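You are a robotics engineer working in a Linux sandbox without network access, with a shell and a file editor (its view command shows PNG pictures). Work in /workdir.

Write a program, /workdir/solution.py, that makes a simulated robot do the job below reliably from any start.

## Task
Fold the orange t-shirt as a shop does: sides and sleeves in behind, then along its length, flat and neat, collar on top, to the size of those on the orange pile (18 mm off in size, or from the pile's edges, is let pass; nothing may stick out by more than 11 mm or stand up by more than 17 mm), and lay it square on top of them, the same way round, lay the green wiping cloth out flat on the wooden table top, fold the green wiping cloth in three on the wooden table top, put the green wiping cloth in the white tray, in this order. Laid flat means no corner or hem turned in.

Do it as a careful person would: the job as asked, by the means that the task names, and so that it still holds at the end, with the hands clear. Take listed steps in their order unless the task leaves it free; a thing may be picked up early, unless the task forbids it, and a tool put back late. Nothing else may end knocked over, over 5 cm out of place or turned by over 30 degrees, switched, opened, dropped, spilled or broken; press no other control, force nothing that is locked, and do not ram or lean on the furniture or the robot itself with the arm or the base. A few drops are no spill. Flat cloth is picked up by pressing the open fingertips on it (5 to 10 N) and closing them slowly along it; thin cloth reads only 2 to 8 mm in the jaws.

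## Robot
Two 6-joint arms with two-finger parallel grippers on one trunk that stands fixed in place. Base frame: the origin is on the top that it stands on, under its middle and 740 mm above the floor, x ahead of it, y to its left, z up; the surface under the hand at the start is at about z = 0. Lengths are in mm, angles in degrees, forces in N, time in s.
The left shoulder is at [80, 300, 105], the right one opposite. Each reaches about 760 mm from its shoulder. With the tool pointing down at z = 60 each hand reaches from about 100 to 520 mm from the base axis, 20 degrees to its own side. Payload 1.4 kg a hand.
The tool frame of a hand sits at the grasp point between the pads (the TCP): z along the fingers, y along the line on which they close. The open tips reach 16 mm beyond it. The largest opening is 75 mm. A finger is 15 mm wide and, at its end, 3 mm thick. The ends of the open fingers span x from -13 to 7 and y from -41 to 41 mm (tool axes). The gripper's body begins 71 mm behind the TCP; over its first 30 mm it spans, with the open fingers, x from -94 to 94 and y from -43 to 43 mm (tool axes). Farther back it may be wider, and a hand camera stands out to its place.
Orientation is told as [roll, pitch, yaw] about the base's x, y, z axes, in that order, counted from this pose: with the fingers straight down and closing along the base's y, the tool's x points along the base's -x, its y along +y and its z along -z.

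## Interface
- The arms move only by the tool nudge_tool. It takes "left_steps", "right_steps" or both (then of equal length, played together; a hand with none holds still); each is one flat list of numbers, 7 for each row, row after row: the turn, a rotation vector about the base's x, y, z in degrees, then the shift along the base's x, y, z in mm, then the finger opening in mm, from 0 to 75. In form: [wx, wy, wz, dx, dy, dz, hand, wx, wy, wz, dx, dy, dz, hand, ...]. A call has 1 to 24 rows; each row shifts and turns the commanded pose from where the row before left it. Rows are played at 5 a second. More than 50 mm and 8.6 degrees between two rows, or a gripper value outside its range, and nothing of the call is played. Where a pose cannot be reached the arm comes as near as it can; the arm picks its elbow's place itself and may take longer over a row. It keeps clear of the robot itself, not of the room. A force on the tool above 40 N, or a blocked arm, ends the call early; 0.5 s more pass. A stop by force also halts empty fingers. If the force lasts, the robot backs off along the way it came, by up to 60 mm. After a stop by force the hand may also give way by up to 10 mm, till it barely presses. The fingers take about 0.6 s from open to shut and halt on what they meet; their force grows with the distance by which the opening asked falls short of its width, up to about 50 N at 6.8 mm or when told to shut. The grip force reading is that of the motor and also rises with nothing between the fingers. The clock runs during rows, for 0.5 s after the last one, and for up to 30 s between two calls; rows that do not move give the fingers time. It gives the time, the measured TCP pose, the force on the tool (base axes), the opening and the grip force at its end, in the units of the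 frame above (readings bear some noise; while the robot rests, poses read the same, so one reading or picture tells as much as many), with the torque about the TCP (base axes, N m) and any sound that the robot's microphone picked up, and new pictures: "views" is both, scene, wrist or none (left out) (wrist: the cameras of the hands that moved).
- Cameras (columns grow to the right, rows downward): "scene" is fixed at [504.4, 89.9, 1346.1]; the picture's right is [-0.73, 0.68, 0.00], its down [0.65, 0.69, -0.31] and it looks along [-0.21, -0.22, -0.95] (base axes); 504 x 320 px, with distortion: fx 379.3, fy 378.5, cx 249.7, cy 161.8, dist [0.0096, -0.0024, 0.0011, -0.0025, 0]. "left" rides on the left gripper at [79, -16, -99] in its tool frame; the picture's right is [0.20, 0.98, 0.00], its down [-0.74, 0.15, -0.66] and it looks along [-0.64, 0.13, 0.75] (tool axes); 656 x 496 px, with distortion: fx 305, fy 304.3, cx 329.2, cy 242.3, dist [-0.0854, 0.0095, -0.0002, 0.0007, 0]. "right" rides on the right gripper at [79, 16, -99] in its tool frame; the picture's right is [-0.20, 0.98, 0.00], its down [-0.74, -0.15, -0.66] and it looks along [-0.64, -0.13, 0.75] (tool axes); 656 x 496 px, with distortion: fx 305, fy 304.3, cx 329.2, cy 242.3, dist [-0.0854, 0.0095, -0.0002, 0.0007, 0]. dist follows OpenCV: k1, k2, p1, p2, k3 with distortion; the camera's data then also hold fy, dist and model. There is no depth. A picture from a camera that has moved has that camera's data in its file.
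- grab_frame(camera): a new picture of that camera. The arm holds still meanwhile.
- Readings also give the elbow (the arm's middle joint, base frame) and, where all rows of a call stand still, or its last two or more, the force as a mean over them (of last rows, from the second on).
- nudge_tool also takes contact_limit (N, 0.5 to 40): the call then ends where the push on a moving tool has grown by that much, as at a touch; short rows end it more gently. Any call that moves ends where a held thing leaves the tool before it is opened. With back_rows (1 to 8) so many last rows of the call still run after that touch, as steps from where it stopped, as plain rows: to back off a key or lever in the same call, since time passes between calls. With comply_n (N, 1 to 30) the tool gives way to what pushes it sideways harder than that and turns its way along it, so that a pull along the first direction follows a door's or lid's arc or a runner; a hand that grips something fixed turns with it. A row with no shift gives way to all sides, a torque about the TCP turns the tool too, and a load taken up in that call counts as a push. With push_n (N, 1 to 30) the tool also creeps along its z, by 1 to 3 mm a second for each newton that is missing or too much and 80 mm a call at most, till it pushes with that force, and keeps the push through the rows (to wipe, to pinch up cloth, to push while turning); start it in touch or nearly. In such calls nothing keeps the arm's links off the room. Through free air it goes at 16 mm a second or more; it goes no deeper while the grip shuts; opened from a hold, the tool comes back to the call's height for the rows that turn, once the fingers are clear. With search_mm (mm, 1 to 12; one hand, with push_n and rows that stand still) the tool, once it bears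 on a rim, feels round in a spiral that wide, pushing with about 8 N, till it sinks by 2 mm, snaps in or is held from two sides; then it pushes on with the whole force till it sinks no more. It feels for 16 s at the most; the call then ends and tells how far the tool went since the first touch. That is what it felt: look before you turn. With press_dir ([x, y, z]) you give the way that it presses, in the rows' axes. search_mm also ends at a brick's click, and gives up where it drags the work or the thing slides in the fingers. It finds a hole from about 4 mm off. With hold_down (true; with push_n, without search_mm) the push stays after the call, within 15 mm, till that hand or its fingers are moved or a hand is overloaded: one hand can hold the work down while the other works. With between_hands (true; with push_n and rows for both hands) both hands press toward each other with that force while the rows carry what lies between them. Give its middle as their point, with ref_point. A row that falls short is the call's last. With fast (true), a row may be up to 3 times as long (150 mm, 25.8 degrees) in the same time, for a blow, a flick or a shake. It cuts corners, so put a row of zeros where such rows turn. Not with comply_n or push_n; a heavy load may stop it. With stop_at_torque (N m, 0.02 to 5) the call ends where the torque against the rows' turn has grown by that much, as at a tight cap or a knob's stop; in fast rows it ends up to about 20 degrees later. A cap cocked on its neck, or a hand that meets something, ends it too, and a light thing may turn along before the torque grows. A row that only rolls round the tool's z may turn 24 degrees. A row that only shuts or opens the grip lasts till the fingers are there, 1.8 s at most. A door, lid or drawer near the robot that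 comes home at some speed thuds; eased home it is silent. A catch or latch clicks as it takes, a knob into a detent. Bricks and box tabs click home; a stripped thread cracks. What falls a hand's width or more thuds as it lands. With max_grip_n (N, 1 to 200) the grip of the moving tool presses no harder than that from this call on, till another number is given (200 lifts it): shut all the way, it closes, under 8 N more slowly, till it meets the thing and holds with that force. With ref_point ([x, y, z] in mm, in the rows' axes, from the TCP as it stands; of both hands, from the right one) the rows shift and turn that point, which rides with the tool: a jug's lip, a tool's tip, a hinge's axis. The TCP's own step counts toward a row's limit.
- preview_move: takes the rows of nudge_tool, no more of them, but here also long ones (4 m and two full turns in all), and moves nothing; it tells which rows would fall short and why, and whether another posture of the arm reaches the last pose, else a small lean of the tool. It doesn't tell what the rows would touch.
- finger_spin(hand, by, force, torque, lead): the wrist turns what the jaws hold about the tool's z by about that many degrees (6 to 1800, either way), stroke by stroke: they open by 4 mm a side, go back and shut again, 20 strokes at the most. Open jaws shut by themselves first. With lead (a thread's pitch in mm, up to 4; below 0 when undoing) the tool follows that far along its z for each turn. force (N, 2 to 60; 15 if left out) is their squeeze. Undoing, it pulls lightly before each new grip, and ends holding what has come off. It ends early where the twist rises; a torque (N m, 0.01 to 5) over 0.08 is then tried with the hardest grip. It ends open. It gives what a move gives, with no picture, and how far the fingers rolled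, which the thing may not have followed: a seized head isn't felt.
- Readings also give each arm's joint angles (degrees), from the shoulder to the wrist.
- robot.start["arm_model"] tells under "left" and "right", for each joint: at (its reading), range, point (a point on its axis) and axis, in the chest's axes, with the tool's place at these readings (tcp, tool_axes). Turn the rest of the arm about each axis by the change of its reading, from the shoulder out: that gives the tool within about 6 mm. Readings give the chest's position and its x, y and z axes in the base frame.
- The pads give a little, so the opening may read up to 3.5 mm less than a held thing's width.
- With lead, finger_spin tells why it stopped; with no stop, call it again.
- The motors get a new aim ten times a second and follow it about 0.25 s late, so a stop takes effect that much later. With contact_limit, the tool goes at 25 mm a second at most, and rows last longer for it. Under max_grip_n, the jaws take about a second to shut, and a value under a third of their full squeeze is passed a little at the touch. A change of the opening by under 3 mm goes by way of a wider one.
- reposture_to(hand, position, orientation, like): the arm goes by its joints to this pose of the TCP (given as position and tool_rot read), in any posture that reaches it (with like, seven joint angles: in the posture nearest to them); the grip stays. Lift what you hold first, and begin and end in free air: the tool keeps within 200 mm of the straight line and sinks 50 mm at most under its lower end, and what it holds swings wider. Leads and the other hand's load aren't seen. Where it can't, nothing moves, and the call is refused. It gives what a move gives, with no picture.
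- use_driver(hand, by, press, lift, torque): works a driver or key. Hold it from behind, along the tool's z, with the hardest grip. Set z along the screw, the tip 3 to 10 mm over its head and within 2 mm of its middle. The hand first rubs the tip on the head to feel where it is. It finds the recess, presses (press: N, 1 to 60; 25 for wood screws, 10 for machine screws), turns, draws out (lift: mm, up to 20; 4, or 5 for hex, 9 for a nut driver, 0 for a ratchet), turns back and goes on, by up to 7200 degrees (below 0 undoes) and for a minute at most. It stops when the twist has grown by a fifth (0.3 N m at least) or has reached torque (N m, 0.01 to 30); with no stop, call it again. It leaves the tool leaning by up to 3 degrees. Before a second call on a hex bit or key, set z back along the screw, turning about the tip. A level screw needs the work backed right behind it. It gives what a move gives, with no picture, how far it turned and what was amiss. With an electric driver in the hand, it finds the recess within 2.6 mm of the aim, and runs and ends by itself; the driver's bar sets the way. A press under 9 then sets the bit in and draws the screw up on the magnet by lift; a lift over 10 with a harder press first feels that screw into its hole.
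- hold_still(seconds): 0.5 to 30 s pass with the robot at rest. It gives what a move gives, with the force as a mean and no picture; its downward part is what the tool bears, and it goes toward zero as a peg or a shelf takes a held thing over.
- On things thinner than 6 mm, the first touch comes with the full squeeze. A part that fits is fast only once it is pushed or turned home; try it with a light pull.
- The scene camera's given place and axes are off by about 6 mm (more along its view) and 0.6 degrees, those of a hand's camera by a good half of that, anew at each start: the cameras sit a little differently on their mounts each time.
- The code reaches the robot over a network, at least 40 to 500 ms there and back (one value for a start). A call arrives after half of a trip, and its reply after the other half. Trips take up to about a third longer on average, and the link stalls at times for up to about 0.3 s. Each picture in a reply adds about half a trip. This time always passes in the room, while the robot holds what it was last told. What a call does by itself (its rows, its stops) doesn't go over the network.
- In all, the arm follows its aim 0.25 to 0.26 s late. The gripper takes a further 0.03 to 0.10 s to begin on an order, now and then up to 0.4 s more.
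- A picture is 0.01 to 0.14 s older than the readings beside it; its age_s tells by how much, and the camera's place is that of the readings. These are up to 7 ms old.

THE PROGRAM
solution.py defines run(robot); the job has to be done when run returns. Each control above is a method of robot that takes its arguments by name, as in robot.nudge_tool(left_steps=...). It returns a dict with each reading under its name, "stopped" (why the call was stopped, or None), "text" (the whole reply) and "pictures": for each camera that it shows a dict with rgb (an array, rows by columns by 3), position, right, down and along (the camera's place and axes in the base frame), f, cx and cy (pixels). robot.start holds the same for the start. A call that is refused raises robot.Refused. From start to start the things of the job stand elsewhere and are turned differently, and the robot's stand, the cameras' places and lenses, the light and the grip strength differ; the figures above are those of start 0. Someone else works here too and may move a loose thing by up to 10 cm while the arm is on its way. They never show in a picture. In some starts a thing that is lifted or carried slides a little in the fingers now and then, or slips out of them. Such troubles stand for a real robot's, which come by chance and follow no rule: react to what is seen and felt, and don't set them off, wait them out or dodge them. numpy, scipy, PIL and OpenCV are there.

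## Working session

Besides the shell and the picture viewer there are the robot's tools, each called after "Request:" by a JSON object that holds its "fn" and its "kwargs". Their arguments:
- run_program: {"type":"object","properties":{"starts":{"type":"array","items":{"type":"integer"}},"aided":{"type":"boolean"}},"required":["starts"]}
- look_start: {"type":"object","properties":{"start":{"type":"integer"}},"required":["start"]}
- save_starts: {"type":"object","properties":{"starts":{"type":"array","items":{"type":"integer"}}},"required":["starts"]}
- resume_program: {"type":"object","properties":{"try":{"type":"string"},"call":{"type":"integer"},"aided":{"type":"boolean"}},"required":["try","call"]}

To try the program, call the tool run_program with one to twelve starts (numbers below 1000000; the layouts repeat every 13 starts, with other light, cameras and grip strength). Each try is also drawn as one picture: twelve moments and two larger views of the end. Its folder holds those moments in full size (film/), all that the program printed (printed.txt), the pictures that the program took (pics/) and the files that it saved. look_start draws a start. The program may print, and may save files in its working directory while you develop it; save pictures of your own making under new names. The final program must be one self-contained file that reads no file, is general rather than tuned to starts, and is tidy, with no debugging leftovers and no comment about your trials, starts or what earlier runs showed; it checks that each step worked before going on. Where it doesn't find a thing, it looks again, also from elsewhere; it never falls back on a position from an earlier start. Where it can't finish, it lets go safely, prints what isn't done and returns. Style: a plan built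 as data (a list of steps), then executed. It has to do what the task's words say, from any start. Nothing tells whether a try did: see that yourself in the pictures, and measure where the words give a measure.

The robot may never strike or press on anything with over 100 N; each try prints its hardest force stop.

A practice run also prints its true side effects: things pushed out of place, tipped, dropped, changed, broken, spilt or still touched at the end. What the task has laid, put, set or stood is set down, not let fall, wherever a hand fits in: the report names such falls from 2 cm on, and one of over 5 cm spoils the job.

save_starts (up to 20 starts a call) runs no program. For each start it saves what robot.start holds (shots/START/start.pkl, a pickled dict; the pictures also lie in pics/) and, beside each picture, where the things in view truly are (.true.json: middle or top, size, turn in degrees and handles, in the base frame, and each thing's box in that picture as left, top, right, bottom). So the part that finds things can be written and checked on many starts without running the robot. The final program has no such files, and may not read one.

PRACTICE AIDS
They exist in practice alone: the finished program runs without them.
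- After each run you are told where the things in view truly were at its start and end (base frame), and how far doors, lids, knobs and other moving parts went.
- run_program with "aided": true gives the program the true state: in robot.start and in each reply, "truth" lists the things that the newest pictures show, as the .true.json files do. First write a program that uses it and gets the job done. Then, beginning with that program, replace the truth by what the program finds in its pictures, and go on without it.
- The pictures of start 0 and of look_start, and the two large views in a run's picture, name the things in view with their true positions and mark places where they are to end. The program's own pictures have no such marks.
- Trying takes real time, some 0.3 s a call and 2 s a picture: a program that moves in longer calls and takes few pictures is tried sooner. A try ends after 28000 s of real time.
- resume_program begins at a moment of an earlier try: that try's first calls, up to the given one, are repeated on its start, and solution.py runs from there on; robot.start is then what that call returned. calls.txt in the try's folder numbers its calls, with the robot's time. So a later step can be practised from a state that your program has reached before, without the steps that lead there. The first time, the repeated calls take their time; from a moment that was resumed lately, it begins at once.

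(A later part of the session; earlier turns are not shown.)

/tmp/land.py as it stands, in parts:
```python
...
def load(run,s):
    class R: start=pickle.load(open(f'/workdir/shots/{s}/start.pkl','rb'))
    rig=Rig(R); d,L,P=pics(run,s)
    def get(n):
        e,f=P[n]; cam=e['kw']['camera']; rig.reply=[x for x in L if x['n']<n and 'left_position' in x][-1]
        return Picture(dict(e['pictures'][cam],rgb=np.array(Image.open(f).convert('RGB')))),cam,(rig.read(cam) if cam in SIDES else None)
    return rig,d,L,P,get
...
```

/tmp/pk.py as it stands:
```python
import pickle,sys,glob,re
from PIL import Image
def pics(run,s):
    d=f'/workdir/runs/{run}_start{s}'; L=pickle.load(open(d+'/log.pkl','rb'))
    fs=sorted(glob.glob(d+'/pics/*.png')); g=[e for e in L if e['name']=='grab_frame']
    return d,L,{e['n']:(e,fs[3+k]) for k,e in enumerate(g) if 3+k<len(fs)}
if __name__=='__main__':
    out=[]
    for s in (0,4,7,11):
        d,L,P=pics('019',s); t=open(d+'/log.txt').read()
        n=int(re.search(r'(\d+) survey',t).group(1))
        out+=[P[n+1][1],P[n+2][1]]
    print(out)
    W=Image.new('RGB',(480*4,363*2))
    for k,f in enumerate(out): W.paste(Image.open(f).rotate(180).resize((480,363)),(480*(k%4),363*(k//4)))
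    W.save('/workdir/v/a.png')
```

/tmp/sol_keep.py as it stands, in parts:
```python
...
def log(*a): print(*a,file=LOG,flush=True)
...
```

View /workdir/v/a.png

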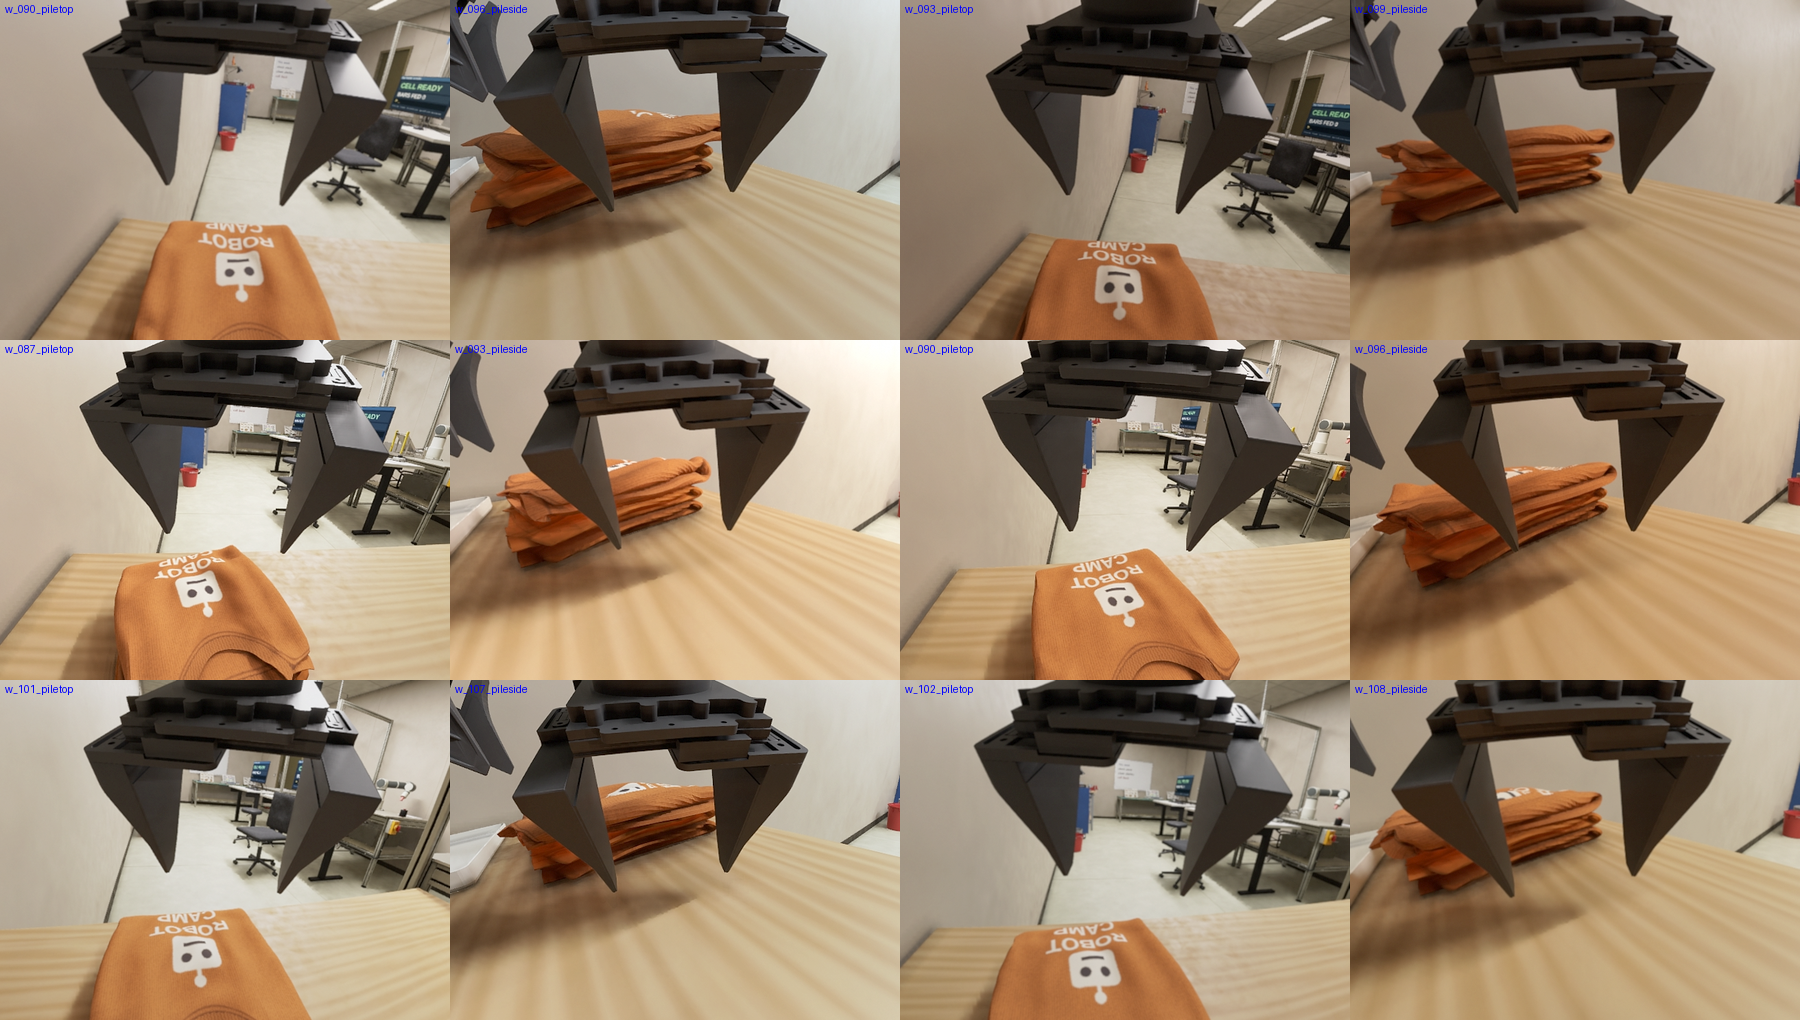

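```bash
cd /workdir; grep -A26 "STEP fold the shirt along" runs/031_start2/log.txt | cut -c1-250 | grep -v "^edge\|^reg"; python3 - <<'EOF'
import pickle,numpy as np
L=pickle.load(open('/workdir/runs/031_start2/log.pkl','rb'))
for e in L[33:60]:
    for t in e.get('truth',[]):
        if t['name']=='orange t-shirt' and e['name']=='grab_frame': print(e['n'],e['kw'],t['own_corners'][:2],t['neck'])
EOF
cat /tmp/wp.py; python3 /tmp/wp.py 031:2:45-46,48-49,54-55 031:48:45-46
```

```text
STEP fold the shirt along its length call 36 t 53.1
 37 above    t=56.9 |l [ 209.9 -183.    53. ] err[-3.1  0.1 -1.1] rot[ 0.5  0.2 -0.6] F[-0.1 -1.5  0.9] w29.9 |r [ 268.3 -353.5   51.5] err[ 2.5 -1.9  4.3] rot[-0.4 -0.6 -0.3] F[-0.5 -0.1  0.4] w30.3 
 41 press    t=59.7 |l [ 199.  -204.5   11. ] err[ 1.4 -7.5 16.8] rot[-2.6 -0.1 -0. ] F[ 0.3 -2.3  3.7] w30.0 |r [ 268.9 -346.     4.7] err[ 1.2 -2.3  4.3] rot[-0.2 -0.3 -0.1] F[ 0.4 -0.8  4.9] w30.3 
 42 shut     t=61.5 |l [ 205.7 -222.9   13.5] err[-0.4 -3.3 22.9] rot[-2.3 -0.  -0.3] F[-1.   4.7  4.1] w3.4 |r [ 269.6 -336.7    3.2] err[ 4.8 -5.6  7.2] rot[-0.7 -1.  -0.2] F[ 0.8 -1.8  6.9] w2.8 
 43 held     t=62.4 |l [ 205.4 -221.8   25.8] err[1.6 1.7 4.7] rot[-0.3 -0.4  0.2] F[-1.8  4.7 -1.8] w3.3 |r [ 260.8 -334.2    7.8] err[-2.  -2.9 -2.6] rot[-0.8  0.3  0.2] F[-0.9  0.5  0.3] w2.8 
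jaws {'left': array([30., 78.]), 'right': array([ 39.4, -70.9])} -0.12702068050523252
 44 carry    t=67.6 |l [582.  -95.   58.7] err[-5.6 -6.6  1.7] rot[-1.5  0.7 -1.4] F[-1.  -0.3  1.1] w3.3 |r [ 636.9 -223.6   60.8] err[-5.5  4.3  7.4] rot[0.6 0.2 1.1] F[0.8 0.6 1. ] w2.8 
hem {'left': 101.84690718047835, 'right': -9.562357954175752}
 47 carry    t=69.4 |l [604.7 -88.8  65. ] err[-5.1 -6.7  7.5] rot[-0.7 -0.2 -1.2] F[-3.   2.1 -0.6] w3.3 |r [ 634.4 -226.1   56.4] err[-0.3  4.2  3.1] rot[ 0.  -0.3  0.4] F[-1.3  0.6  0. ] w2.8 
hem {'left': 27.416854156830823, 'right': 2.7474672679339847}
 50 carry    t=71.0 |l [621.1 -83.9  56.5] err[-5.2 -6.4 -1.2] rot[-0.3  0.6 -1.2] F[ 1.5 -2.   1. ] w3.3 |r [ 636.4 -226.4   57.4] err[-0.5  3.2  4.1] rot[ 0.  -0.3  0.4] F[-2.4  1.5 -0.3] w2.8 
 51 carry    t=72.2 |l [657.9 -76.4  52.1] err[-1.8 -9.7 20. ] rot[-1.6 -1.5 -1.6] F[ 2.8 -2.2  2.4] w3.3 |r [ 663.5 -221.3   41.5] err[-1.4  0.7 13.4] rot[ 0.3 -1.2  0.6] F[ 0.   0.6 -0.2] w2.8 
 52 settled  t=73.1 |l [665.6 -72.5  45. ] err[-5.7 -9.4 12.9] rot[-1.2 -0.8 -1.4] F[-5.   0.5  0.3] w3.3 |r [ 662.9 -220.1   33. ] err[-3.1  1.6  4.8] rot[ 0.5 -0.2  0.6] F[-5.8  1.8 -0.1] w2.8 
 53 settled  t=73.8 |l [674.8 -75.6  58.5] err[ -0.1 -13.6  26.4] rot[-2.6 -2.9 -1.4] F[-4.9  1.6  0.6] w3.3 |r [ 665.1 -220.5   32.2] err[-2.2  0.8  4. ] rot[ 0.5 -0.3  0.4] F[-5.9  1.2 -0.9] w2.8 
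 55 free     t=77.1 |l [707.7 -62.3  94.1] err[-12.2   2.5 -20.8] rot[2.8 3.9 0.5] F[-10.6   6.   -1.8] w30.5 |r [ 708.6 -239.7   87.4] err[-1.8  4.6 -7.1] rot[0.2 0.7 1. ] F[ 1.3  0.1 -0.1] w29.6 
TRUTH 61 82.4 {'centre': [597.0, -144.0, 12.0], 'top_z': 44.0, 'own_corners': [[731.0, -90.0, 7.0], [710.0, -251.0, 13.0], [589.0, -125.0, 7.0], [612.0, -186.0, 12.0]], 'lies_open': 0.29, 'neck': [702.0, -137.0, 9.0]}
packet [ 598.3 -141.5] -2.4 247 215 0.96
packet [ 598.3 -141.5] -2.4 247 215 0.96
STEP turn the shirt the same way round as the pile call 61 t 82.4
packet [ 598.3 -141.5] -2.4 247 215 0.96
 64 slid     t=95.9 |r [ 545.7 -146.3   47.7] err[  0.4  -2.9 -10.2] rot[-1.   0.9 -0.6] F[-1.3 -0.6 -0.5] w0.2 
TRUTH 66 99.7 {'centre': [463.0, -169.0, 12.0], 'top_z': 38.0, 'own_corners': [[331.0, -243.0, 7.0], [337.0, -76.0, 11.0], [474.0, -188.0, 5.0], [440.0, -130.0, 13.0]], 'lies_open': 0.29, 'neck': [363.0, -192.0, 6.0]}
packet [ 435.4 -170.5] -174.0 258 213 0.95
36 {'camera': 'scene'} [[657.0, -67.0, 7.0], [696.0, -226.0, 14.0]] [225.0, -264.0, 2.0]
38 {'camera': 'left'} [[657.0, -67.0, 7.0], [696.0, -226.0, 14.0]] [225.0, -264.0, 2.0]
39 {'camera': 'right'} [[657.0, -67.0, 7.0], [696.0, -226.0, 14.0]] [225.0, -264.0, 2.0]
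45 {'camera': 'left'} [[669.0, -68.0, 7.0], [701.0, -229.0, 12.0]] [602.0, -138.0, 54.0]
46 {'camera': 'right'} [[672.0, -69.0, 7.0], [703.0, -230.0, 13.0]] [604.0, -138.0, 58.0]
48 {'camera': 'left'} [[682.0, -71.0, 7.0], [705.0, -233.0, 13.0]] [620.0, -140.0, 68.0]
49 {'camera': 'right'} [[682.0, -71.0, 7.0], [705.0, -233.0, 13.0]] [620.0, -141.0, 68.0]
56 {'camera': 'left'} [[731.0, -90.0, 7.0], [710.0, -251.0, 13.0]] [702.0, -137.0, 9.0]
57 {'camera': 'right'} [[731.0, -90.0, 7.0], [710.0, -251.0, 13.0]] [702.0, -137.0, 9.0]
import sys; sys.path.insert(0,'/tmp')
from pk import pics
# wp.py run:start:n,n,n ... -> file names of the pictures taken in these calls (or next ones)
out=[]
for a in sys.argv[1:]:
    run,s,ns=a.split(':'); d,L,P=pics(run,s)
    for n in ns.split(','):
        if '-' in n: lo,hi=map(int,n.split('-')); out+=[P[k][1] for k in sorted(P) if lo<=k<=hi and 'scene' not in P[k][1]]
        else: out.append(P[min(k for k in P if k>=int(n))][1])
print(' '.join(out))
/workdir/runs/031_start2/pics/054_left.png /workdir/runs/031_start2/pics/055_right.png /workdir/runs/031_start2/pics/057_left.png /workdir/runs/031_start2/pics/058_right.png /workdir/runs/031_start48/pics/054_left.png /workdir/runs/031_start48/pics/055_right.png
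```

View /workdir/v/a.png

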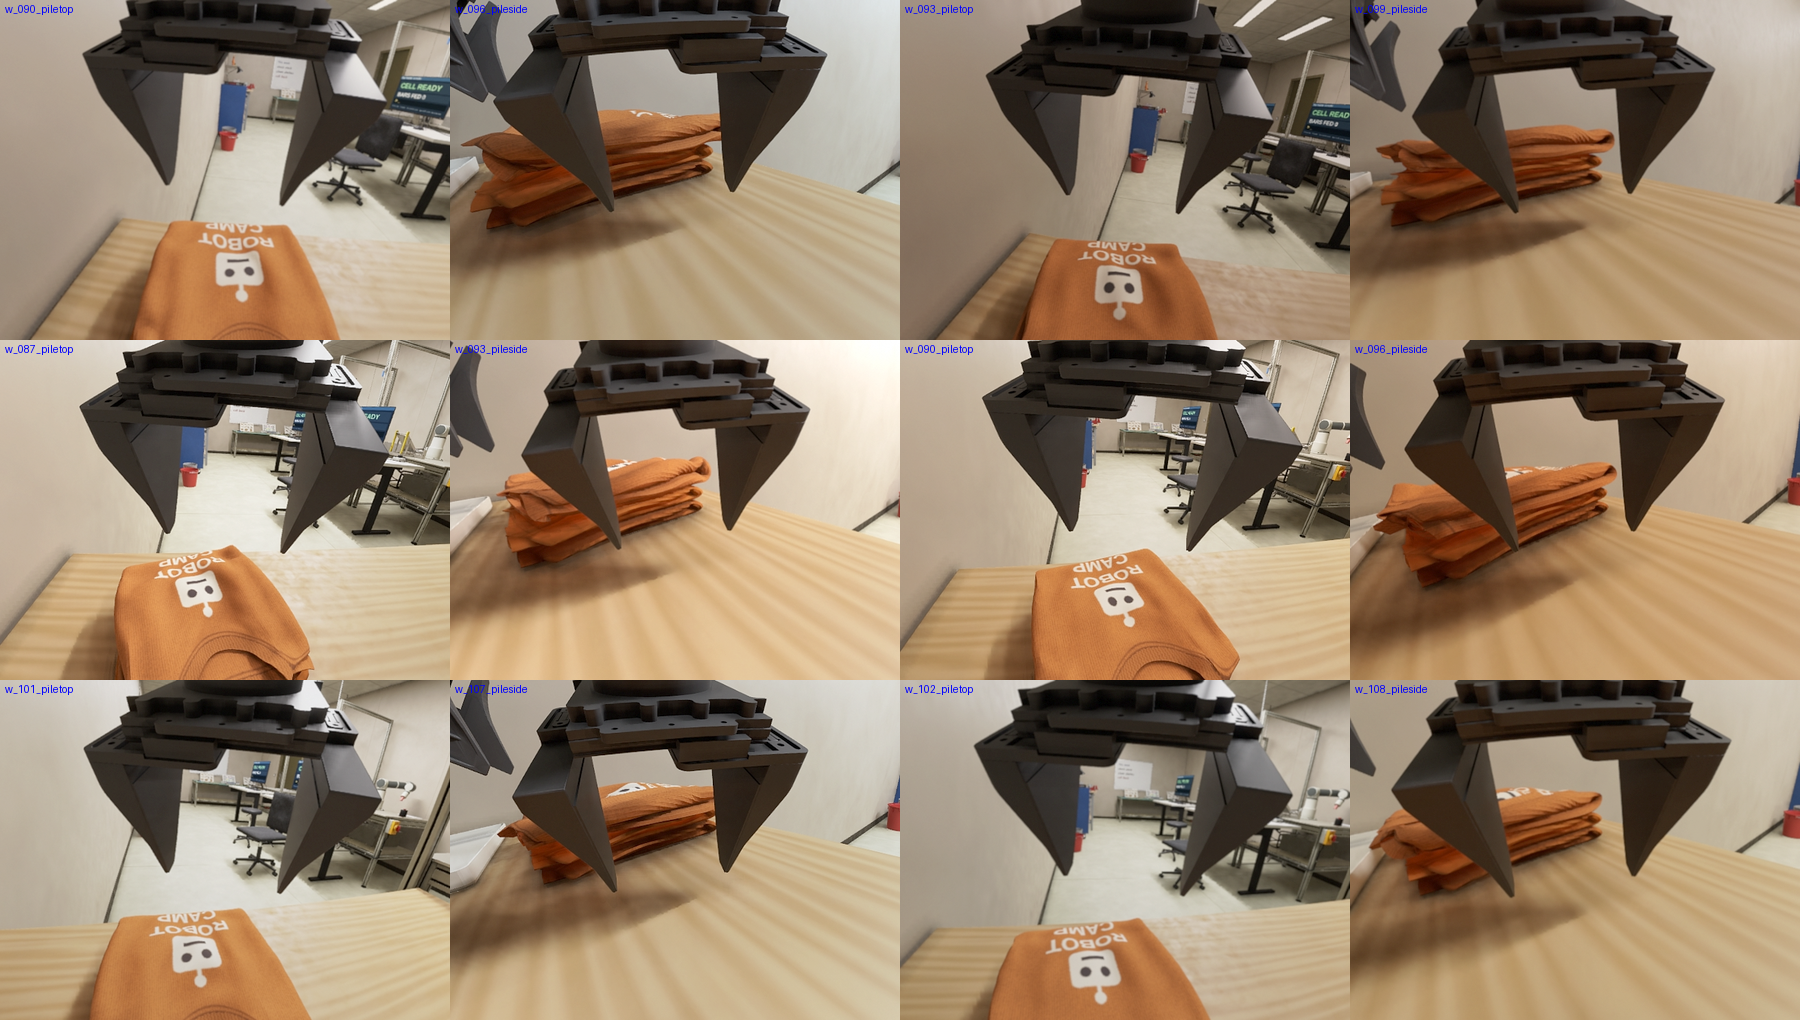

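```bash
cd /workdir; cat /tmp/gl.py; python3 /tmp/gl.py 031 2 32 21 13 25 27 30 31 36 42 46 48
```

```text
import sys,re
run=sys.argv[1]
for s in sys.argv[2:]:
    L=open(f'/workdir/runs/{run}_start{s}/log.txt').read().split('ROUND',1)
    if len(L)<2: continue
    out=[];lo='';tr=0
    for l in L[1].splitlines():
        if l.startswith('TRUTH'): m=re.search(r"lies_open': ([\d.]+)",l); lo=m.group(1)[1:] if m and m.group(1)[0]=='0' else '1'
        elif l.startswith('STEP'): out.append(f"[{lo}] "+{'lay':'L','fold':'FOLD','bring':'TOW','put':'TRAY'}[l.split()[1]]+l.split('call ')[1].split()[0])
        elif l.startswith('tail'): out.append('t'+l.split()[-1])
        elif l.startswith('way'): out.append(('+' if l.split()[1]=='1' else '-')+('k' if l.endswith("['right']") else ''))
        elif l.startswith('next'): out.append('<'+lo+'>')
        elif l.startswith('taut'): tr=l.split()[2]
        elif ' free ' in l and tr: out.append('w'+tr); tr=0
        elif l.startswith('MISS'): out.append('m'+''.join(x[0] for x in re.findall('left|right',l)))
        elif l.startswith('SETBACK'): out.append('!'+('arms' if 'other arm' in l else 'reach' if 'corner is out of reach' in l else 'twist' if 'twisted' in l else 'shut' if 'shut on' in l else 'slip' if 'slipped' in l or 'left the tool' in l else 'force' if 'force' in l else l[8:24]))
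        elif l.startswith('LEFT'): out.append('|END'+('ok' if '[]' in l else '')+'|')
    print(s,' '.join(out)); print()
2 [.27] L115 t363 mr t375 + w370 <.7> mr +k w192 [.91] L185 + !slip [.83] L200 - w176 [.93] L216 mr !arms [.92] L231 mr - w190 [.96] L254 + w195 [.91] L270 mr + w183 [.93] L295 - !stopped in row 9 w204 [.3] L315 t378 t382 + w375 <.73> !reach [.74] L361 mr + w307 <.93> +k w157 [.69] L399 + w148 [.79] L415 ml ml ml ml !shut [.78] L450 t211 t398 + w379 <.55> mr +k w315 <.78> mr mr mr +k w176 [.49] L559 t233 mr t365 + w370 <.45> mr +k w321 <.4> +k w176 [.94] L655 + w203 [.85] L671 + w198 [.86] L687 - !stopped in row 9 w175 [.25] L707 t349 t333 t328 t406 + w372 <.56> +k w309 <.87> +k !force w197 [.8] L808 mr

32 [.3] L119 t126 t319 t396 + w385 <.58> mr +k w332 <.42> +k w374 <.28> !twist [.35] L222 t388 ml + w374 <.33> !twist [.34] L260 t321 t396 + w382 <.67> +k w357 <.64> +k w153 [.57] L342 + w113 [.69] L357 t209 t409 ml + w399 <.6> +k w247 [.99] L430 - w225 [.99] FOLD446 [.64] TOW463 [.64] FOLD467 [.32] TRAY483 |ENDok|

21 [.27] L101 t379 t380 + w373 <.83> +k w210 [.92] L157 - w202 [.99] L173 + w200 [.93] L189 + w186 [.93] L204 - w199 [1] L220 + w202 [.93] L236 + w193 [.93] L252 - w197 [1] L268 + w200 [.93] L284 + w199 [.92] L300 t391 + w374 <.44> +k w213 [.91] L342 + w197 [1] L358 - w200 [.98] L374 + w203 [.99] L390 + w192 [.92] L406 - w199 [.99] L422 + w200 [.92] L438 + w198 [.91] L454 - w195 [.98] L470 + w196 |END|

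13 [.28] L101 t123 t401 + w373 <.63> +k w326 <.95> +k w242 [.88] L181 - w193 [.97] L197 + w210 [.91] L214 - w209 [1] FOLD231 [.67] TOW248 [.67] FOLD252 [.34] TRAY269 |ENDok|

25 [.23] L126 t304 t379 + w373 <.56> +k w337 <.96> +k w215 [.92] L197 - w216 [.99] FOLD213 [.63] TOW230 [.64] FOLD234 [.34] TRAY251 |ENDok|

27 [.29] L98 t401 + w375 <.57> +k w209 [.85] L140 - w213 [.83] L157 + w195 [.96] L173 ml - w201 [.96] FOLD196 [.63] TOW213 [.63] FOLD217 [.32] TRAY233 |ENDok|

30 [.27] L121 t278 !slip [.38] L147 t220 t358 t357 + w364 <.55> +k w200 [.88] L222 - w205 [.97] FOLD238 [.67] TOW254 [.67] FOLD258 [.36] TRAY274 mr |ENDok|

31 [.27] L131 t122 mr !slip [.4] L169 t385 t378 + w377 <.57> +k w216 [.98] L223 ml - w218 [.98] FOLD247 [.63] TOW264 [.63] FOLD268 [.31] TRAY285 |ENDok|

36 [.3] L104 t328 t412 ml ml ml + w373 <.55> +k w302 <.61> mr +k w376 <.44> +k w228 [.63] L223 + w104 [.77] L238 ml ml + w136 [.67] L269 t426 ml + w398 <.59> +k w215 [.99] L317 - w212 [1] FOLD333 [.68] TOW349 [.68] FOLD353 [.36] TRAY369 |ENDok|

42 [.23] L107 t126 t320 mr t400 + w386 <.6> +k w371 <.95> +k w234 [.98] L209 ml + w219 [.92] L233 + w222 [.87] L249 - w213 [.97] L265 + w203 [.91] L281 + w215 [.86] L297 - w197 [.96] L312 + w223 [.88] L329 + w215 [.84] L345 - w213 [.93] L361 t421 ml + w399 <.58> +k w323 <.79> +k w244 [.68] L429 t407 + w390 <.57> mr +k w313 <.73> mr +k w205 [.61] L504 t323 t352 t370 + w382 <.64> !reach [.7] L559 + w327 <.8> +k w212 [.67] L594 + w185 [.81] L609 + w216 [.99] L626 - w231 [.98] FOLD643 [.66] TOW659 [.67] FOLD663 [.3] TRAY680 |ENDok|

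46 [.28] L102 t366 mr mr mr mr !shut [.34] L146 t188 mr mr mr t401 + w376 <.56> mr +k w315 <.42> +k w371 <.29> !twist [.3] L256 !the cloth is not [.3] L261 !the cloth is not [.3] L266 mr t289 t376 + w380 <.57> +k w208 [.98] L335 - w205 [.99] FOLD351 mr [.66] TOW377 [.67] FOLD381 [.36] TRAY397 |ENDok|

48 [.27] L101 t412 + w373 <.44> +k w235 [.89] L143 - w201 [1] FOLD159 [.64] TOW176 [.64] FOLD180 [.32] TRAY196 mr |ENDok|
```

```bash
cd /workdir; cat src/e_hand.py
```

```text
# ---------------------------------------------------------------- handling

HOVER = 42.0
HELD = 0.6
HANDED = {"left": 1, "right": -1}
FREE_TABLE = np.array([380.0, -230.0])
G = {}  #dev


class Setback(Exception):
    """A step did not work out; it may be tried again."""


def check(condition, otherwise):
    if not condition:
        raise Setback(otherwise)


def ease(t):
    return (1 - math.cos(math.pi * t)) / 2


def seek(rig, finder, what, parking=PARKED):
    """What `finder` makes of the first view in which it finds the thing."""
    for picture in rig.views(parking):
        found = finder(picture)
        if found is not None:
            return found
        log("not found", what)  #dev
    raise Setback(what + " is not in sight")


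def edge_near(points, xy, normal):
    """The point next to xy on the edge that faces `normal`; None if the points show no edge there."""
    frame = Frame(xy, normal)
    local = frame.local(points)
    near = local[(np.abs(local[:, 1]) < 14) & (np.abs(local[:, 0]) < 30), 0]
    return frame.place(np.median(near), 0) if len(near) >= 5 else None


class Touch(NamedTuple):
    """How to pinch a kind of cloth.

    The outer finger starts `outside` the edge. The hand rolls, by up to `scoop` degrees, so that the inner finger is `thickness`
    above the outer one. It presses down with `force`, and inward with `lead` against the outer finger's friction. A good hold
    reads `least` or more.
    """

    outside: float
    thickness: float
    scoop: float
    force: float = 6.0
    lead: float = 0.0
    least: float = HELD


class Grip:
    """A pinch: the inner finger rests `bite` inside an edge point, and the outer one comes to it against `normal`."""

    def __init__(self, edge, normal, bite, heading, touch):
        self.edge, self.normal, self.bite, self.heading, self.touch = np.array(edge), normal, bite, heading, touch
        self.planned, self.view, self.within = self.edge, np.zeros(2), 260.0
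        self.pose, self.shift, self.least_lean = None, None, 0

    @property
    def span(self):
        return min(self.bite + self.touch.outside, 74)

    @property
    def jaws(self):
        """Where the jaws meet, on the map."""
        return self.edge - self.bite * along(self.normal)

    def deepen(self):
        self.bite += 4

    def locate(self, sighting, patch):
        """The edge point as a close look shows it, if it does."""
        return edge_near(sighting.cast(patch.level)[0], self.edge, self.normal)


class SideGrip(Grip):
    """A grip on the edge of an oblong that lies on that hand's side; the hand is turned by `skew` from the oblong's heading."""

    def __init__(self, patch, frame, u, side, bite, touch, skew=0.0):
        sign = HANDED[side]
        self.outward = frame.heading + 90 * sign
        super().__init__(frame.place(u, sign * side_of(patch, frame, u, sign)), self.outward + skew, bite, frame.heading + skew, touch)

    def locate(self, sighting, patch):
        return edge_near(sighting.cast(patch.level)[0], self.edge, self.outward)


class CornerGrip(SideGrip):
    """A side grip that lies `back` from the oblong's near end, which is at u; the hand looks at it from nearer that end."""

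    def __init__(self, patch, frame, u, side, back, bite, touch, skew=0.0):
        super().__init__(patch, frame, u + max(back, 45), side, bite, touch, skew)
        self.ahead, self.back = frame.axes[0], back
        self.planned = self.edge = self.edge - max(45 - back, 0) * self.ahead
        self.view, self.within = -max(back - 25, 0) * self.ahead, 160.0

    def locate(self, sighting, patch):
        points = sighting.cast(patch.level)[0]
        edge = edge_near(points, self.edge + 12 * self.ahead, self.outward)
        if edge is None:
            return None
        end = edge_near(points, edge - 24 * along(self.outward) - (self.back + 12) * self.ahead, heading_of(-self.ahead))
        return edge + (-3 if end is None else (end - edge) @ self.ahead + self.back) * self.ahead


class MiddleGrip(Grip):
    """A grip with both fingers on the cloth."""

    def locate(self, sighting, patch):
        return self.edge


class TipGrip(Grip):
    """A grip on a tip that points toward `pointing`: the inner finger rests as near it as leaves `margin` of cloth all round."""

    def __init__(self, patch, xy, pointing, normal, heading, touch, margin):
        super().__init__(xy, normal, 0.0, heading, touch)
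        self.tip, self.pointing, self.margin = xy, pointing, margin
        self.edge = self.place_on(patch)

    def deepen(self):
        self.tip, self.margin = self.tip - 7 * along(self.pointing), self.margin + 5

    def place_on(self, patch):
        near = patch.points[np.linalg.norm(patch.points - self.tip + 20 * along(self.pointing), axis=1) < G["radius"]]
        if len(near) < 30:
            return None
        depth = -patch.distance(near)
        if G["side"]:
            depth = np.minimum(depth + G["side"], self.margin - patch.distance(near + self.margin * along(self.normal)))
        near = near[depth >= min(self.margin, depth.max() - 1)]
        reach = near @ along(self.pointing) - 0.3 * np.abs((near - self.tip) @ along(self.pointing + 90))
        spot, steps = near[reach > reach.max() - 1.5].mean(axis=0), np.arange(12.0, 61)
        self.bite = steps[np.argmax((patch.distance(spot + np.outer(steps, along(self.normal))) > 0) | (steps == 60))]
        return spot + self.bite * along(self.normal)

    def locate(self, sighting, patch):
        seen = sighting.close_up(patch, self.tip)
        return seen and self.place_on(seen)


def sight(rig, side, colour):
    hand = rig.read(side)
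    return Sighting(rig.look(side), colour, hand, *rig.offsets.at(side, hand.tip), 0.6 * rig.contact(side, hand.tip), rig.droop(hand))


def learn(rig, side, sighting):
    """Keeps what a sighting tells of the map, unless it fits badly or is so far off that the thing must have moved."""
    expected, doubt = rig.offsets.at(side, sighting.pivot)
    log("reg", side, sighting.pivot, "pred", expected, round(doubt), sighting.error, round(sighting.fit, 2))  #dev
    if sighting.fit > 0.6 and np.linalg.norm(sighting.shift - expected) < 3 * doubt:
        rig.offsets.add(side, sighting.pivot[:2] + sighting.shift, sighting.shift)


def carry(rig, paths, **options):
    """Moves hands that hold cloth, and makes sure that they still do."""
    stop = rig.move(paths, **options)
    show(rig, "carry", paths)  #dev
    check(stop is None, stop)
    check(all(rig.read(side).opening > HELD for side in paths), "the cloth slipped from the fingers")


def settle(rig, goals, ahead, level=False):
    """Corrects the hands for what their readings lag behind the goals, along the direction `ahead` and, with `level`, in height."""
    ways = np.array([at_height(along(ahead), 0), UP * level])
    for _ in range(2):
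        lag = {side: np.clip(ways @ (rig.read(side).tip - goal.tip), -15, 15) for side, goal in goals.items()}
        if np.abs(list(lag.values())).max() > 2.5:
            rig.move({side: [rig.aim[side].shifted(-lag[side] @ ways)] for side in goals}, speed=80)
            show(rig, "settled", goals)  #dev


def pinching_tilt(rig, side, grip):
    """The least lean and roll with which a hand reaches a grip, and their margin. For thin cloth it does not roll."""
    arm, xy = rig.arms[side], rig.offsets.to_arm(side, grip.jaws)
    rolls = range(0, 46, 5) if grip.touch.scoop >= 10 else [0]
    best, most = None, -math.inf
    for lean, roll in sorted(((lean, roll) for lean in range(grip.least_lean, 52, 3) for roll in rolls), key=lambda tilt: math.hypot(*tilt)):
        tool, shut = (rolled(grip, lean, angle) for angle in (roll, max(roll, grip.touch.scoop)))
        room = min(min(margin, 119 - abs(q[5])) for q, margin in (arm.solve(at_height(xy, HOVER + 8), tool), arm.solve(at_height(xy, 5), shut)))
        if room > most:
            room = min(room, rig.headroom(side, Pose(at_height(xy, 0), shut)) - 3)
        if room > most:
            best, most = (lean, roll), room
        if most > 5:
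            break
    return best, most


def rolled(grip, lean, roll):
    """The hand's axes for a grip, rolled so that the inner finger rises."""
    return tool_axes(grip.heading, lean, -np.sign(along(grip.heading + 90) @ along(grip.normal)) * roll)


def pinch(rig, patch, grips, sure=True):
    """Takes hold of a cloth with one hand or both; a hand that catches too little tries again, deeper and rolled otherwise."""
    for thicker in (-1.5, 3, -1.5, None):
        close_on(rig, patch, grips, sure)
        grips = {side: grip for side, grip in grips.items() if rig.read(side).opening < (grip.touch.least if thicker else HELD)}
        if not grips:
            return
        log("MISS", list(grips))  #dev
        let_go(rig, {side: grip.normal for side, grip in grips.items()}, 22, 8)
        for grip in grips.values():
            grip.deepen()
            grip.touch = grip.touch._replace(thickness=grip.touch.thickness + (thicker or 0))
    raise Setback("the fingers shut on nothing")


def close_on(rig, patch, grips, sure):
    """Looks at each grip's place from close by, presses and shuts the fingers there, and leaves that pose in the grip."""
    for side, grip in grips.items():
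        grip.shift = rig.offsets.at(side, grip.jaws)[0]
    tilts = {side: pinching_tilt(rig, side, grip)[0] for side, grip in grips.items()}

    def pose(side, share=0.0, height=0.0):
        grip, (lean, least) = grips[side], tilts[side]
        opening = grip.span * (1 - share)
        roll = min(math.degrees(math.asin(np.clip(grip.touch.thickness / max(opening, 1), 0, 1))), grip.touch.scoop)
        tool = rolled(grip, lean, max(roll, least))
        xy = grip.jaws - grip.shift + opening / 2 * np.linalg.norm(tool[:2, 1]) * along(grip.normal)
        return Pose(at_height(xy, rig.contact(side, xy) + height + abs(tool[2, 1]) * opening / 2), tool, opening)

    def pressed(side, share, effort=1.0):
        grip = grips[side]
        lead = -grip.touch.lead * min(4 * share, 1) * along(grip.normal)
        return rig.pressing(side, pose(side, share).shifted(-lag[side]), effort * grip.touch.force, lead)

    stop = rig.travel({side: pose(side, 0, HOVER).shifted(at_height(grip.view, 0)) for side, grip in grips.items()}, 36)
    show(rig, "above", grips)  #dev
    check(stop is None, stop)
    for side, grip in grips.items():
        sighting = sight(rig, side, patch.colour)
        align(patch, [sighting], grip.within)
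        if sure:
            learn(rig, side, sighting)
        edge = grip.locate(sighting, patch)
        log("edge", side, type(grip).__name__, grip.edge, edge, "bite", grip.bite, "head", round(grip.heading), "tilt", tilts[side], "normal", round(grip.normal), "fit", round(sighting.fit, 2), sighting.error)  #dev
        check(edge is not None or sighting.fit > 0.6, "the cloth is not where it was seen")
        grip.edge, grip.shift = grip.edge if edge is None else edge, sighting.shift
    rig.move({side: [pose(side, 0, 28), pose(side, 0, 14)] for side in grips})
    lag = {side: np.clip(rig.read(side).tip - rig.aim[side].tip, -12, 12) * [1, 1, 0] for side in grips}
    shares = {side: np.linspace(0, 1, math.ceil(grip.span / 5) + 1)[1:] for side, grip in grips.items()}
    for _ in range(2):
        stop = rig.move({side: [pressed(side, 0, effort) for effort in (0, 0.15, 0.45, 0.8)] for side in grips})
        show(rig, "press", grips); [wrist(rig, s, "press") for s in grips if SEE]  #dev
        stop = stop or rig.move({side: [pressed(side, share) for share in shares[side]] for side in grips}, speed=400)
        show(rig, "shut", grips); [wrist(rig, s, "shut") for s in grips if SEE]  #dev
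        if stop is None:
            for side in grips:
                rig.touched(side)
            break
        rig.move({side: [pose(side, 0, 14).shifted(-lag[side])] for side in grips})
    for side, grip in grips.items():
        grip.pose = pose(side, 1)
    rig.move({side: [grip.pose.shifted(8 * UP)] for side, grip in grips.items()})
    show(rig, "held", grips)  #dev


def let_go(rig, ways, opening=22.0, slide=30.0):
    """Opens each hand, its lower finger staying put, and draws it away: first level toward the heading given, then up."""
    def path(side):
        start, way = rig.aim[side], at_height(along(ways[side]), 0)
        rise = abs(start.tool[2, 1]) * opening / 2
        return [start.shifted(way + rise * UP, opening), start.shifted(slide * way + (rise + 2) * UP, opening),
                start.shifted((slide + 6) * way + 55 * UP, opening)]

    if rig.move({side: path(side) for side in ways}, grip_speed=60, speed=120):
        rig.move({side: path(side) for side in ways}, grip_speed=60, speed=120)
    show(rig, "free", ways)  #dev


def put_down(rig):
    """Lowers whatever the hands hold to the free part of the table, lets go, and raises the hands."""
    def bring(sides, shift, z):
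        return rig.move({side: [rig.tilted(side, rig.aim[side].tip[:2] + shift, z, rig.aim[side].tool)] for side in sides})

    shut = [side for side in SIDES if rig.aim[side].opening < 5]
    holding = [side for side in shut if rig.read(side).opening > HELD]
    if holding:
        middle = np.mean([rig.aim[side].tip for side in shut], axis=0)
        if middle[1] > -60 or middle[2] > 150:
            bring(shut, 0, 340)
            bring(shut, FREE_TABLE - middle[:2], 340)
        for _ in range(3):
            if bring(shut, 0, 20) is None:
                break
            bring(shut, FREE_TABLE - np.mean([rig.aim[side].tip[:2] for side in shut], axis=0), 120)
        let_go(rig, {side: 90 * HANDED[side] for side in holding})
    low = [side for side in SIDES if rig.aim[side].tip[2] < 120]
    if low:
        rig.move({side: [rig.tilted(side, rig.aim[side].tip[:2], 125, rig.aim[side].tool, 22)] for side in low})


def slide(rig, side, stations, speed):
    """Presses shut fingertips on a cloth and draws it over the table, through stations of a map point and a heading."""
    spots = [(rig.offsets.to_arm(side, xy), heading) for xy, heading in stations]
    poses = [rig.tilted(side, xy, rig.contact(side, xy), tool_axes(heading), 0) for xy, heading in spots]
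    stop = rig.travel({side: poses[0].shifted(55 * UP)})
    stop = stop or rig.move({side: [poses[0]] + [rig.pressing(side, pose, 5.0) for pose in poses] + [poses[-1].shifted(55 * UP)]}, speed=speed)
    show(rig, "slid", [side])  #dev
    check(stop is None, stop)


def held_tool(side, heading, spin=0.0, tilt=0.0):
    """A hand on a side edge, turned about the upright by `spin` and leaning outward by `tilt`."""
    return turn(at_height(along(heading), 0), -HANDED[side] * tilt) @ tool_axes(heading + spin)


def pitched(tool, heading, degrees):
    """The axes with the fingertips swung toward a heading."""
    return turn(at_height(along(heading + 90), 0), -degrees) @ tool


class Berth:
    """Where a folded cloth is to lie: on a block at the height `top`, `aside` from its middle. The grippers keep above `rim`."""

    def __init__(self, block, top, rim, aside):
        self.block, self.top, self.rim, self.aside, self.shifts = block, top, rim, aside, {}

    def pose(self, rig, side, u, v, z, tool):
        """A pose whose place and axes are given in the block's frame."""
        xy, tool = self.block.frame.place(u + self.aside[0], v + self.aside[1]), turn(UP, self.block.frame.heading) @ tool
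        shift = rig.offsets.at(side, xy)[0] + self.shifts.get(side, 0)
        return rig.tilted(side, xy - shift, self.top + z + rig.contact(side, xy), tool, 0)

    def survey(self, rig, u, vs):
        """Each of the hands in `vs` looks at a corner of the block from just above it."""
        high, low = ({side: self.pose(rig, side, u, v, z, tool_axes(0)).shifted(0, 60) for side, v in vs.items()}
                     for z in (90, self.rim - self.top + 18))
        stop = rig.travel(high) or rig.move({side: [pose] for side, pose in low.items()})
        show(rig, "survey")  #dev
        check(stop is None, stop)
        sightings = {side: sight(rig, side, self.block.colour) for side in vs}
        rig.move({side: [pose] for side, pose in high.items()}, speed=400)
        shifts = {}
        for side, sighting in sightings.items():
            align(self.block, [sighting], 160, np.full(3, 1e-3))
            if sighting.fit > 0.5:
                shifts[side] = sighting.shift - rig.offsets.at(side, sighting.pivot)[0]
            log("block", side, self.block.pose, "gp", rig.offsets.at(side, sighting.pivot)[0], sighting.error, round(sighting.fit, 2), [(t["centre"], t["yaw"]) for t in rig.reply.get("truth", []) if t["name"].startswith(("folded", "white"))])  #dev
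        check(shifts, "the place for the cloth is not where it was seen")
        mean = np.mean(list(shifts.values()), axis=0)
        self.shifts = {side: (shifts.get(side, mean) + mean) / 2 for side in SIDES}


def hand_over(rig, grips, frame, length, berth, drag, drop, tools, tension=6.0):
    """Lifts a folded cloth by its near end till it hangs, sets its far end on the berth and draws it out from there.

    `tools` are the axes that the hands take on the way, in the cloth's frame.
    """
    local = {side: frame.local(grip.jaws + grip.planned - grip.edge) + [0, tension * HANDED[side]] for side, grip in grips.items()}
    hang = length / 2 - np.mean([at[0] for at in local.values()])
    log("jaws", local, "hang", round(hang))  #dev

    def lifted(side, share, z):
        start = grips[side].pose
        xy = start.tip[:2] + [0.6 * hang * share ** 2, tension * HANDED[side]] @ frame.axes
        return rig.tilted(side, xy, z, start.toward(Pose(start.tip, turn(UP, frame.heading) @ tools[side], 0), share).tool, 0)

    def laid(side, ahead, z):
        return berth.pose(rig, side, local[side][0] + ahead, local[side][1], z, tools[side])

    def reached(pose):
        return rig.arms["right"].solve(pose.tip, pose.tool)[1] > 4

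    carry(rig, {side: [lifted(side, share, 15 + share * hang) for share in (0.12, 0.3, 0.5, 0.75, 1)]
                + [lifted(side, 1, berth.rim + hang + 25)] for side in grips}, speed=170)
    snap(rig, "hang"); [wrist(rig, s, "hang") for s in grips if SEE]  #dev
    rig.obstacles[berth.block] = berth.rim
    while drag > -20 and not reached(laid("right", hang + drag, hang + 10)):
        drag -= 4
    log("drag", drag)  #dev
    carry(rig, {side: [laid(side, hang + drag - 8, hang + berth.rim - berth.top + 20), laid(side, hang + drag, hang + 10)]
                for side in grips}, speed=170)
    snap(rig, "over", z=berth.top) if SEE else None  #dev
    path = [*np.linspace((hang + min(drag - 18, -4), hang - 14), (40, drop + 20), 7), (14, drop + 5), (0, drop)]
    carry(rig, {side: [laid(side, ahead, z) for ahead, z in path] for side in grips}, speed=130)
    settle(rig, {side: laid(side, 0, drop) for side in grips}, berth.block.frame.heading)
    snap(rig, "laid", z=berth.top); [wrist(rig, s, "laid") for s in grips if SEE]  #dev


def pat(rig, side, poses, force):
    """Presses the fingertips straight down at each of the poses in turn. Tells why it stopped early, else None."""
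    path = []
    for pose in poses:
        above = pose.shifted(75 * UP)
        path += [above, above, pose.shifted(22 * UP)] + [rig.pressing(side, pose, force * share) for share in (0, 0.4, 1, 1, 0.3)]
        path += [pose.shifted(12 * UP), above, above]
    stop = rig.travel({side: path[0]}) or rig.move({side: path[1:]}, speed=350)
    show(rig, "patted", [side])  #dev
    return stop
```

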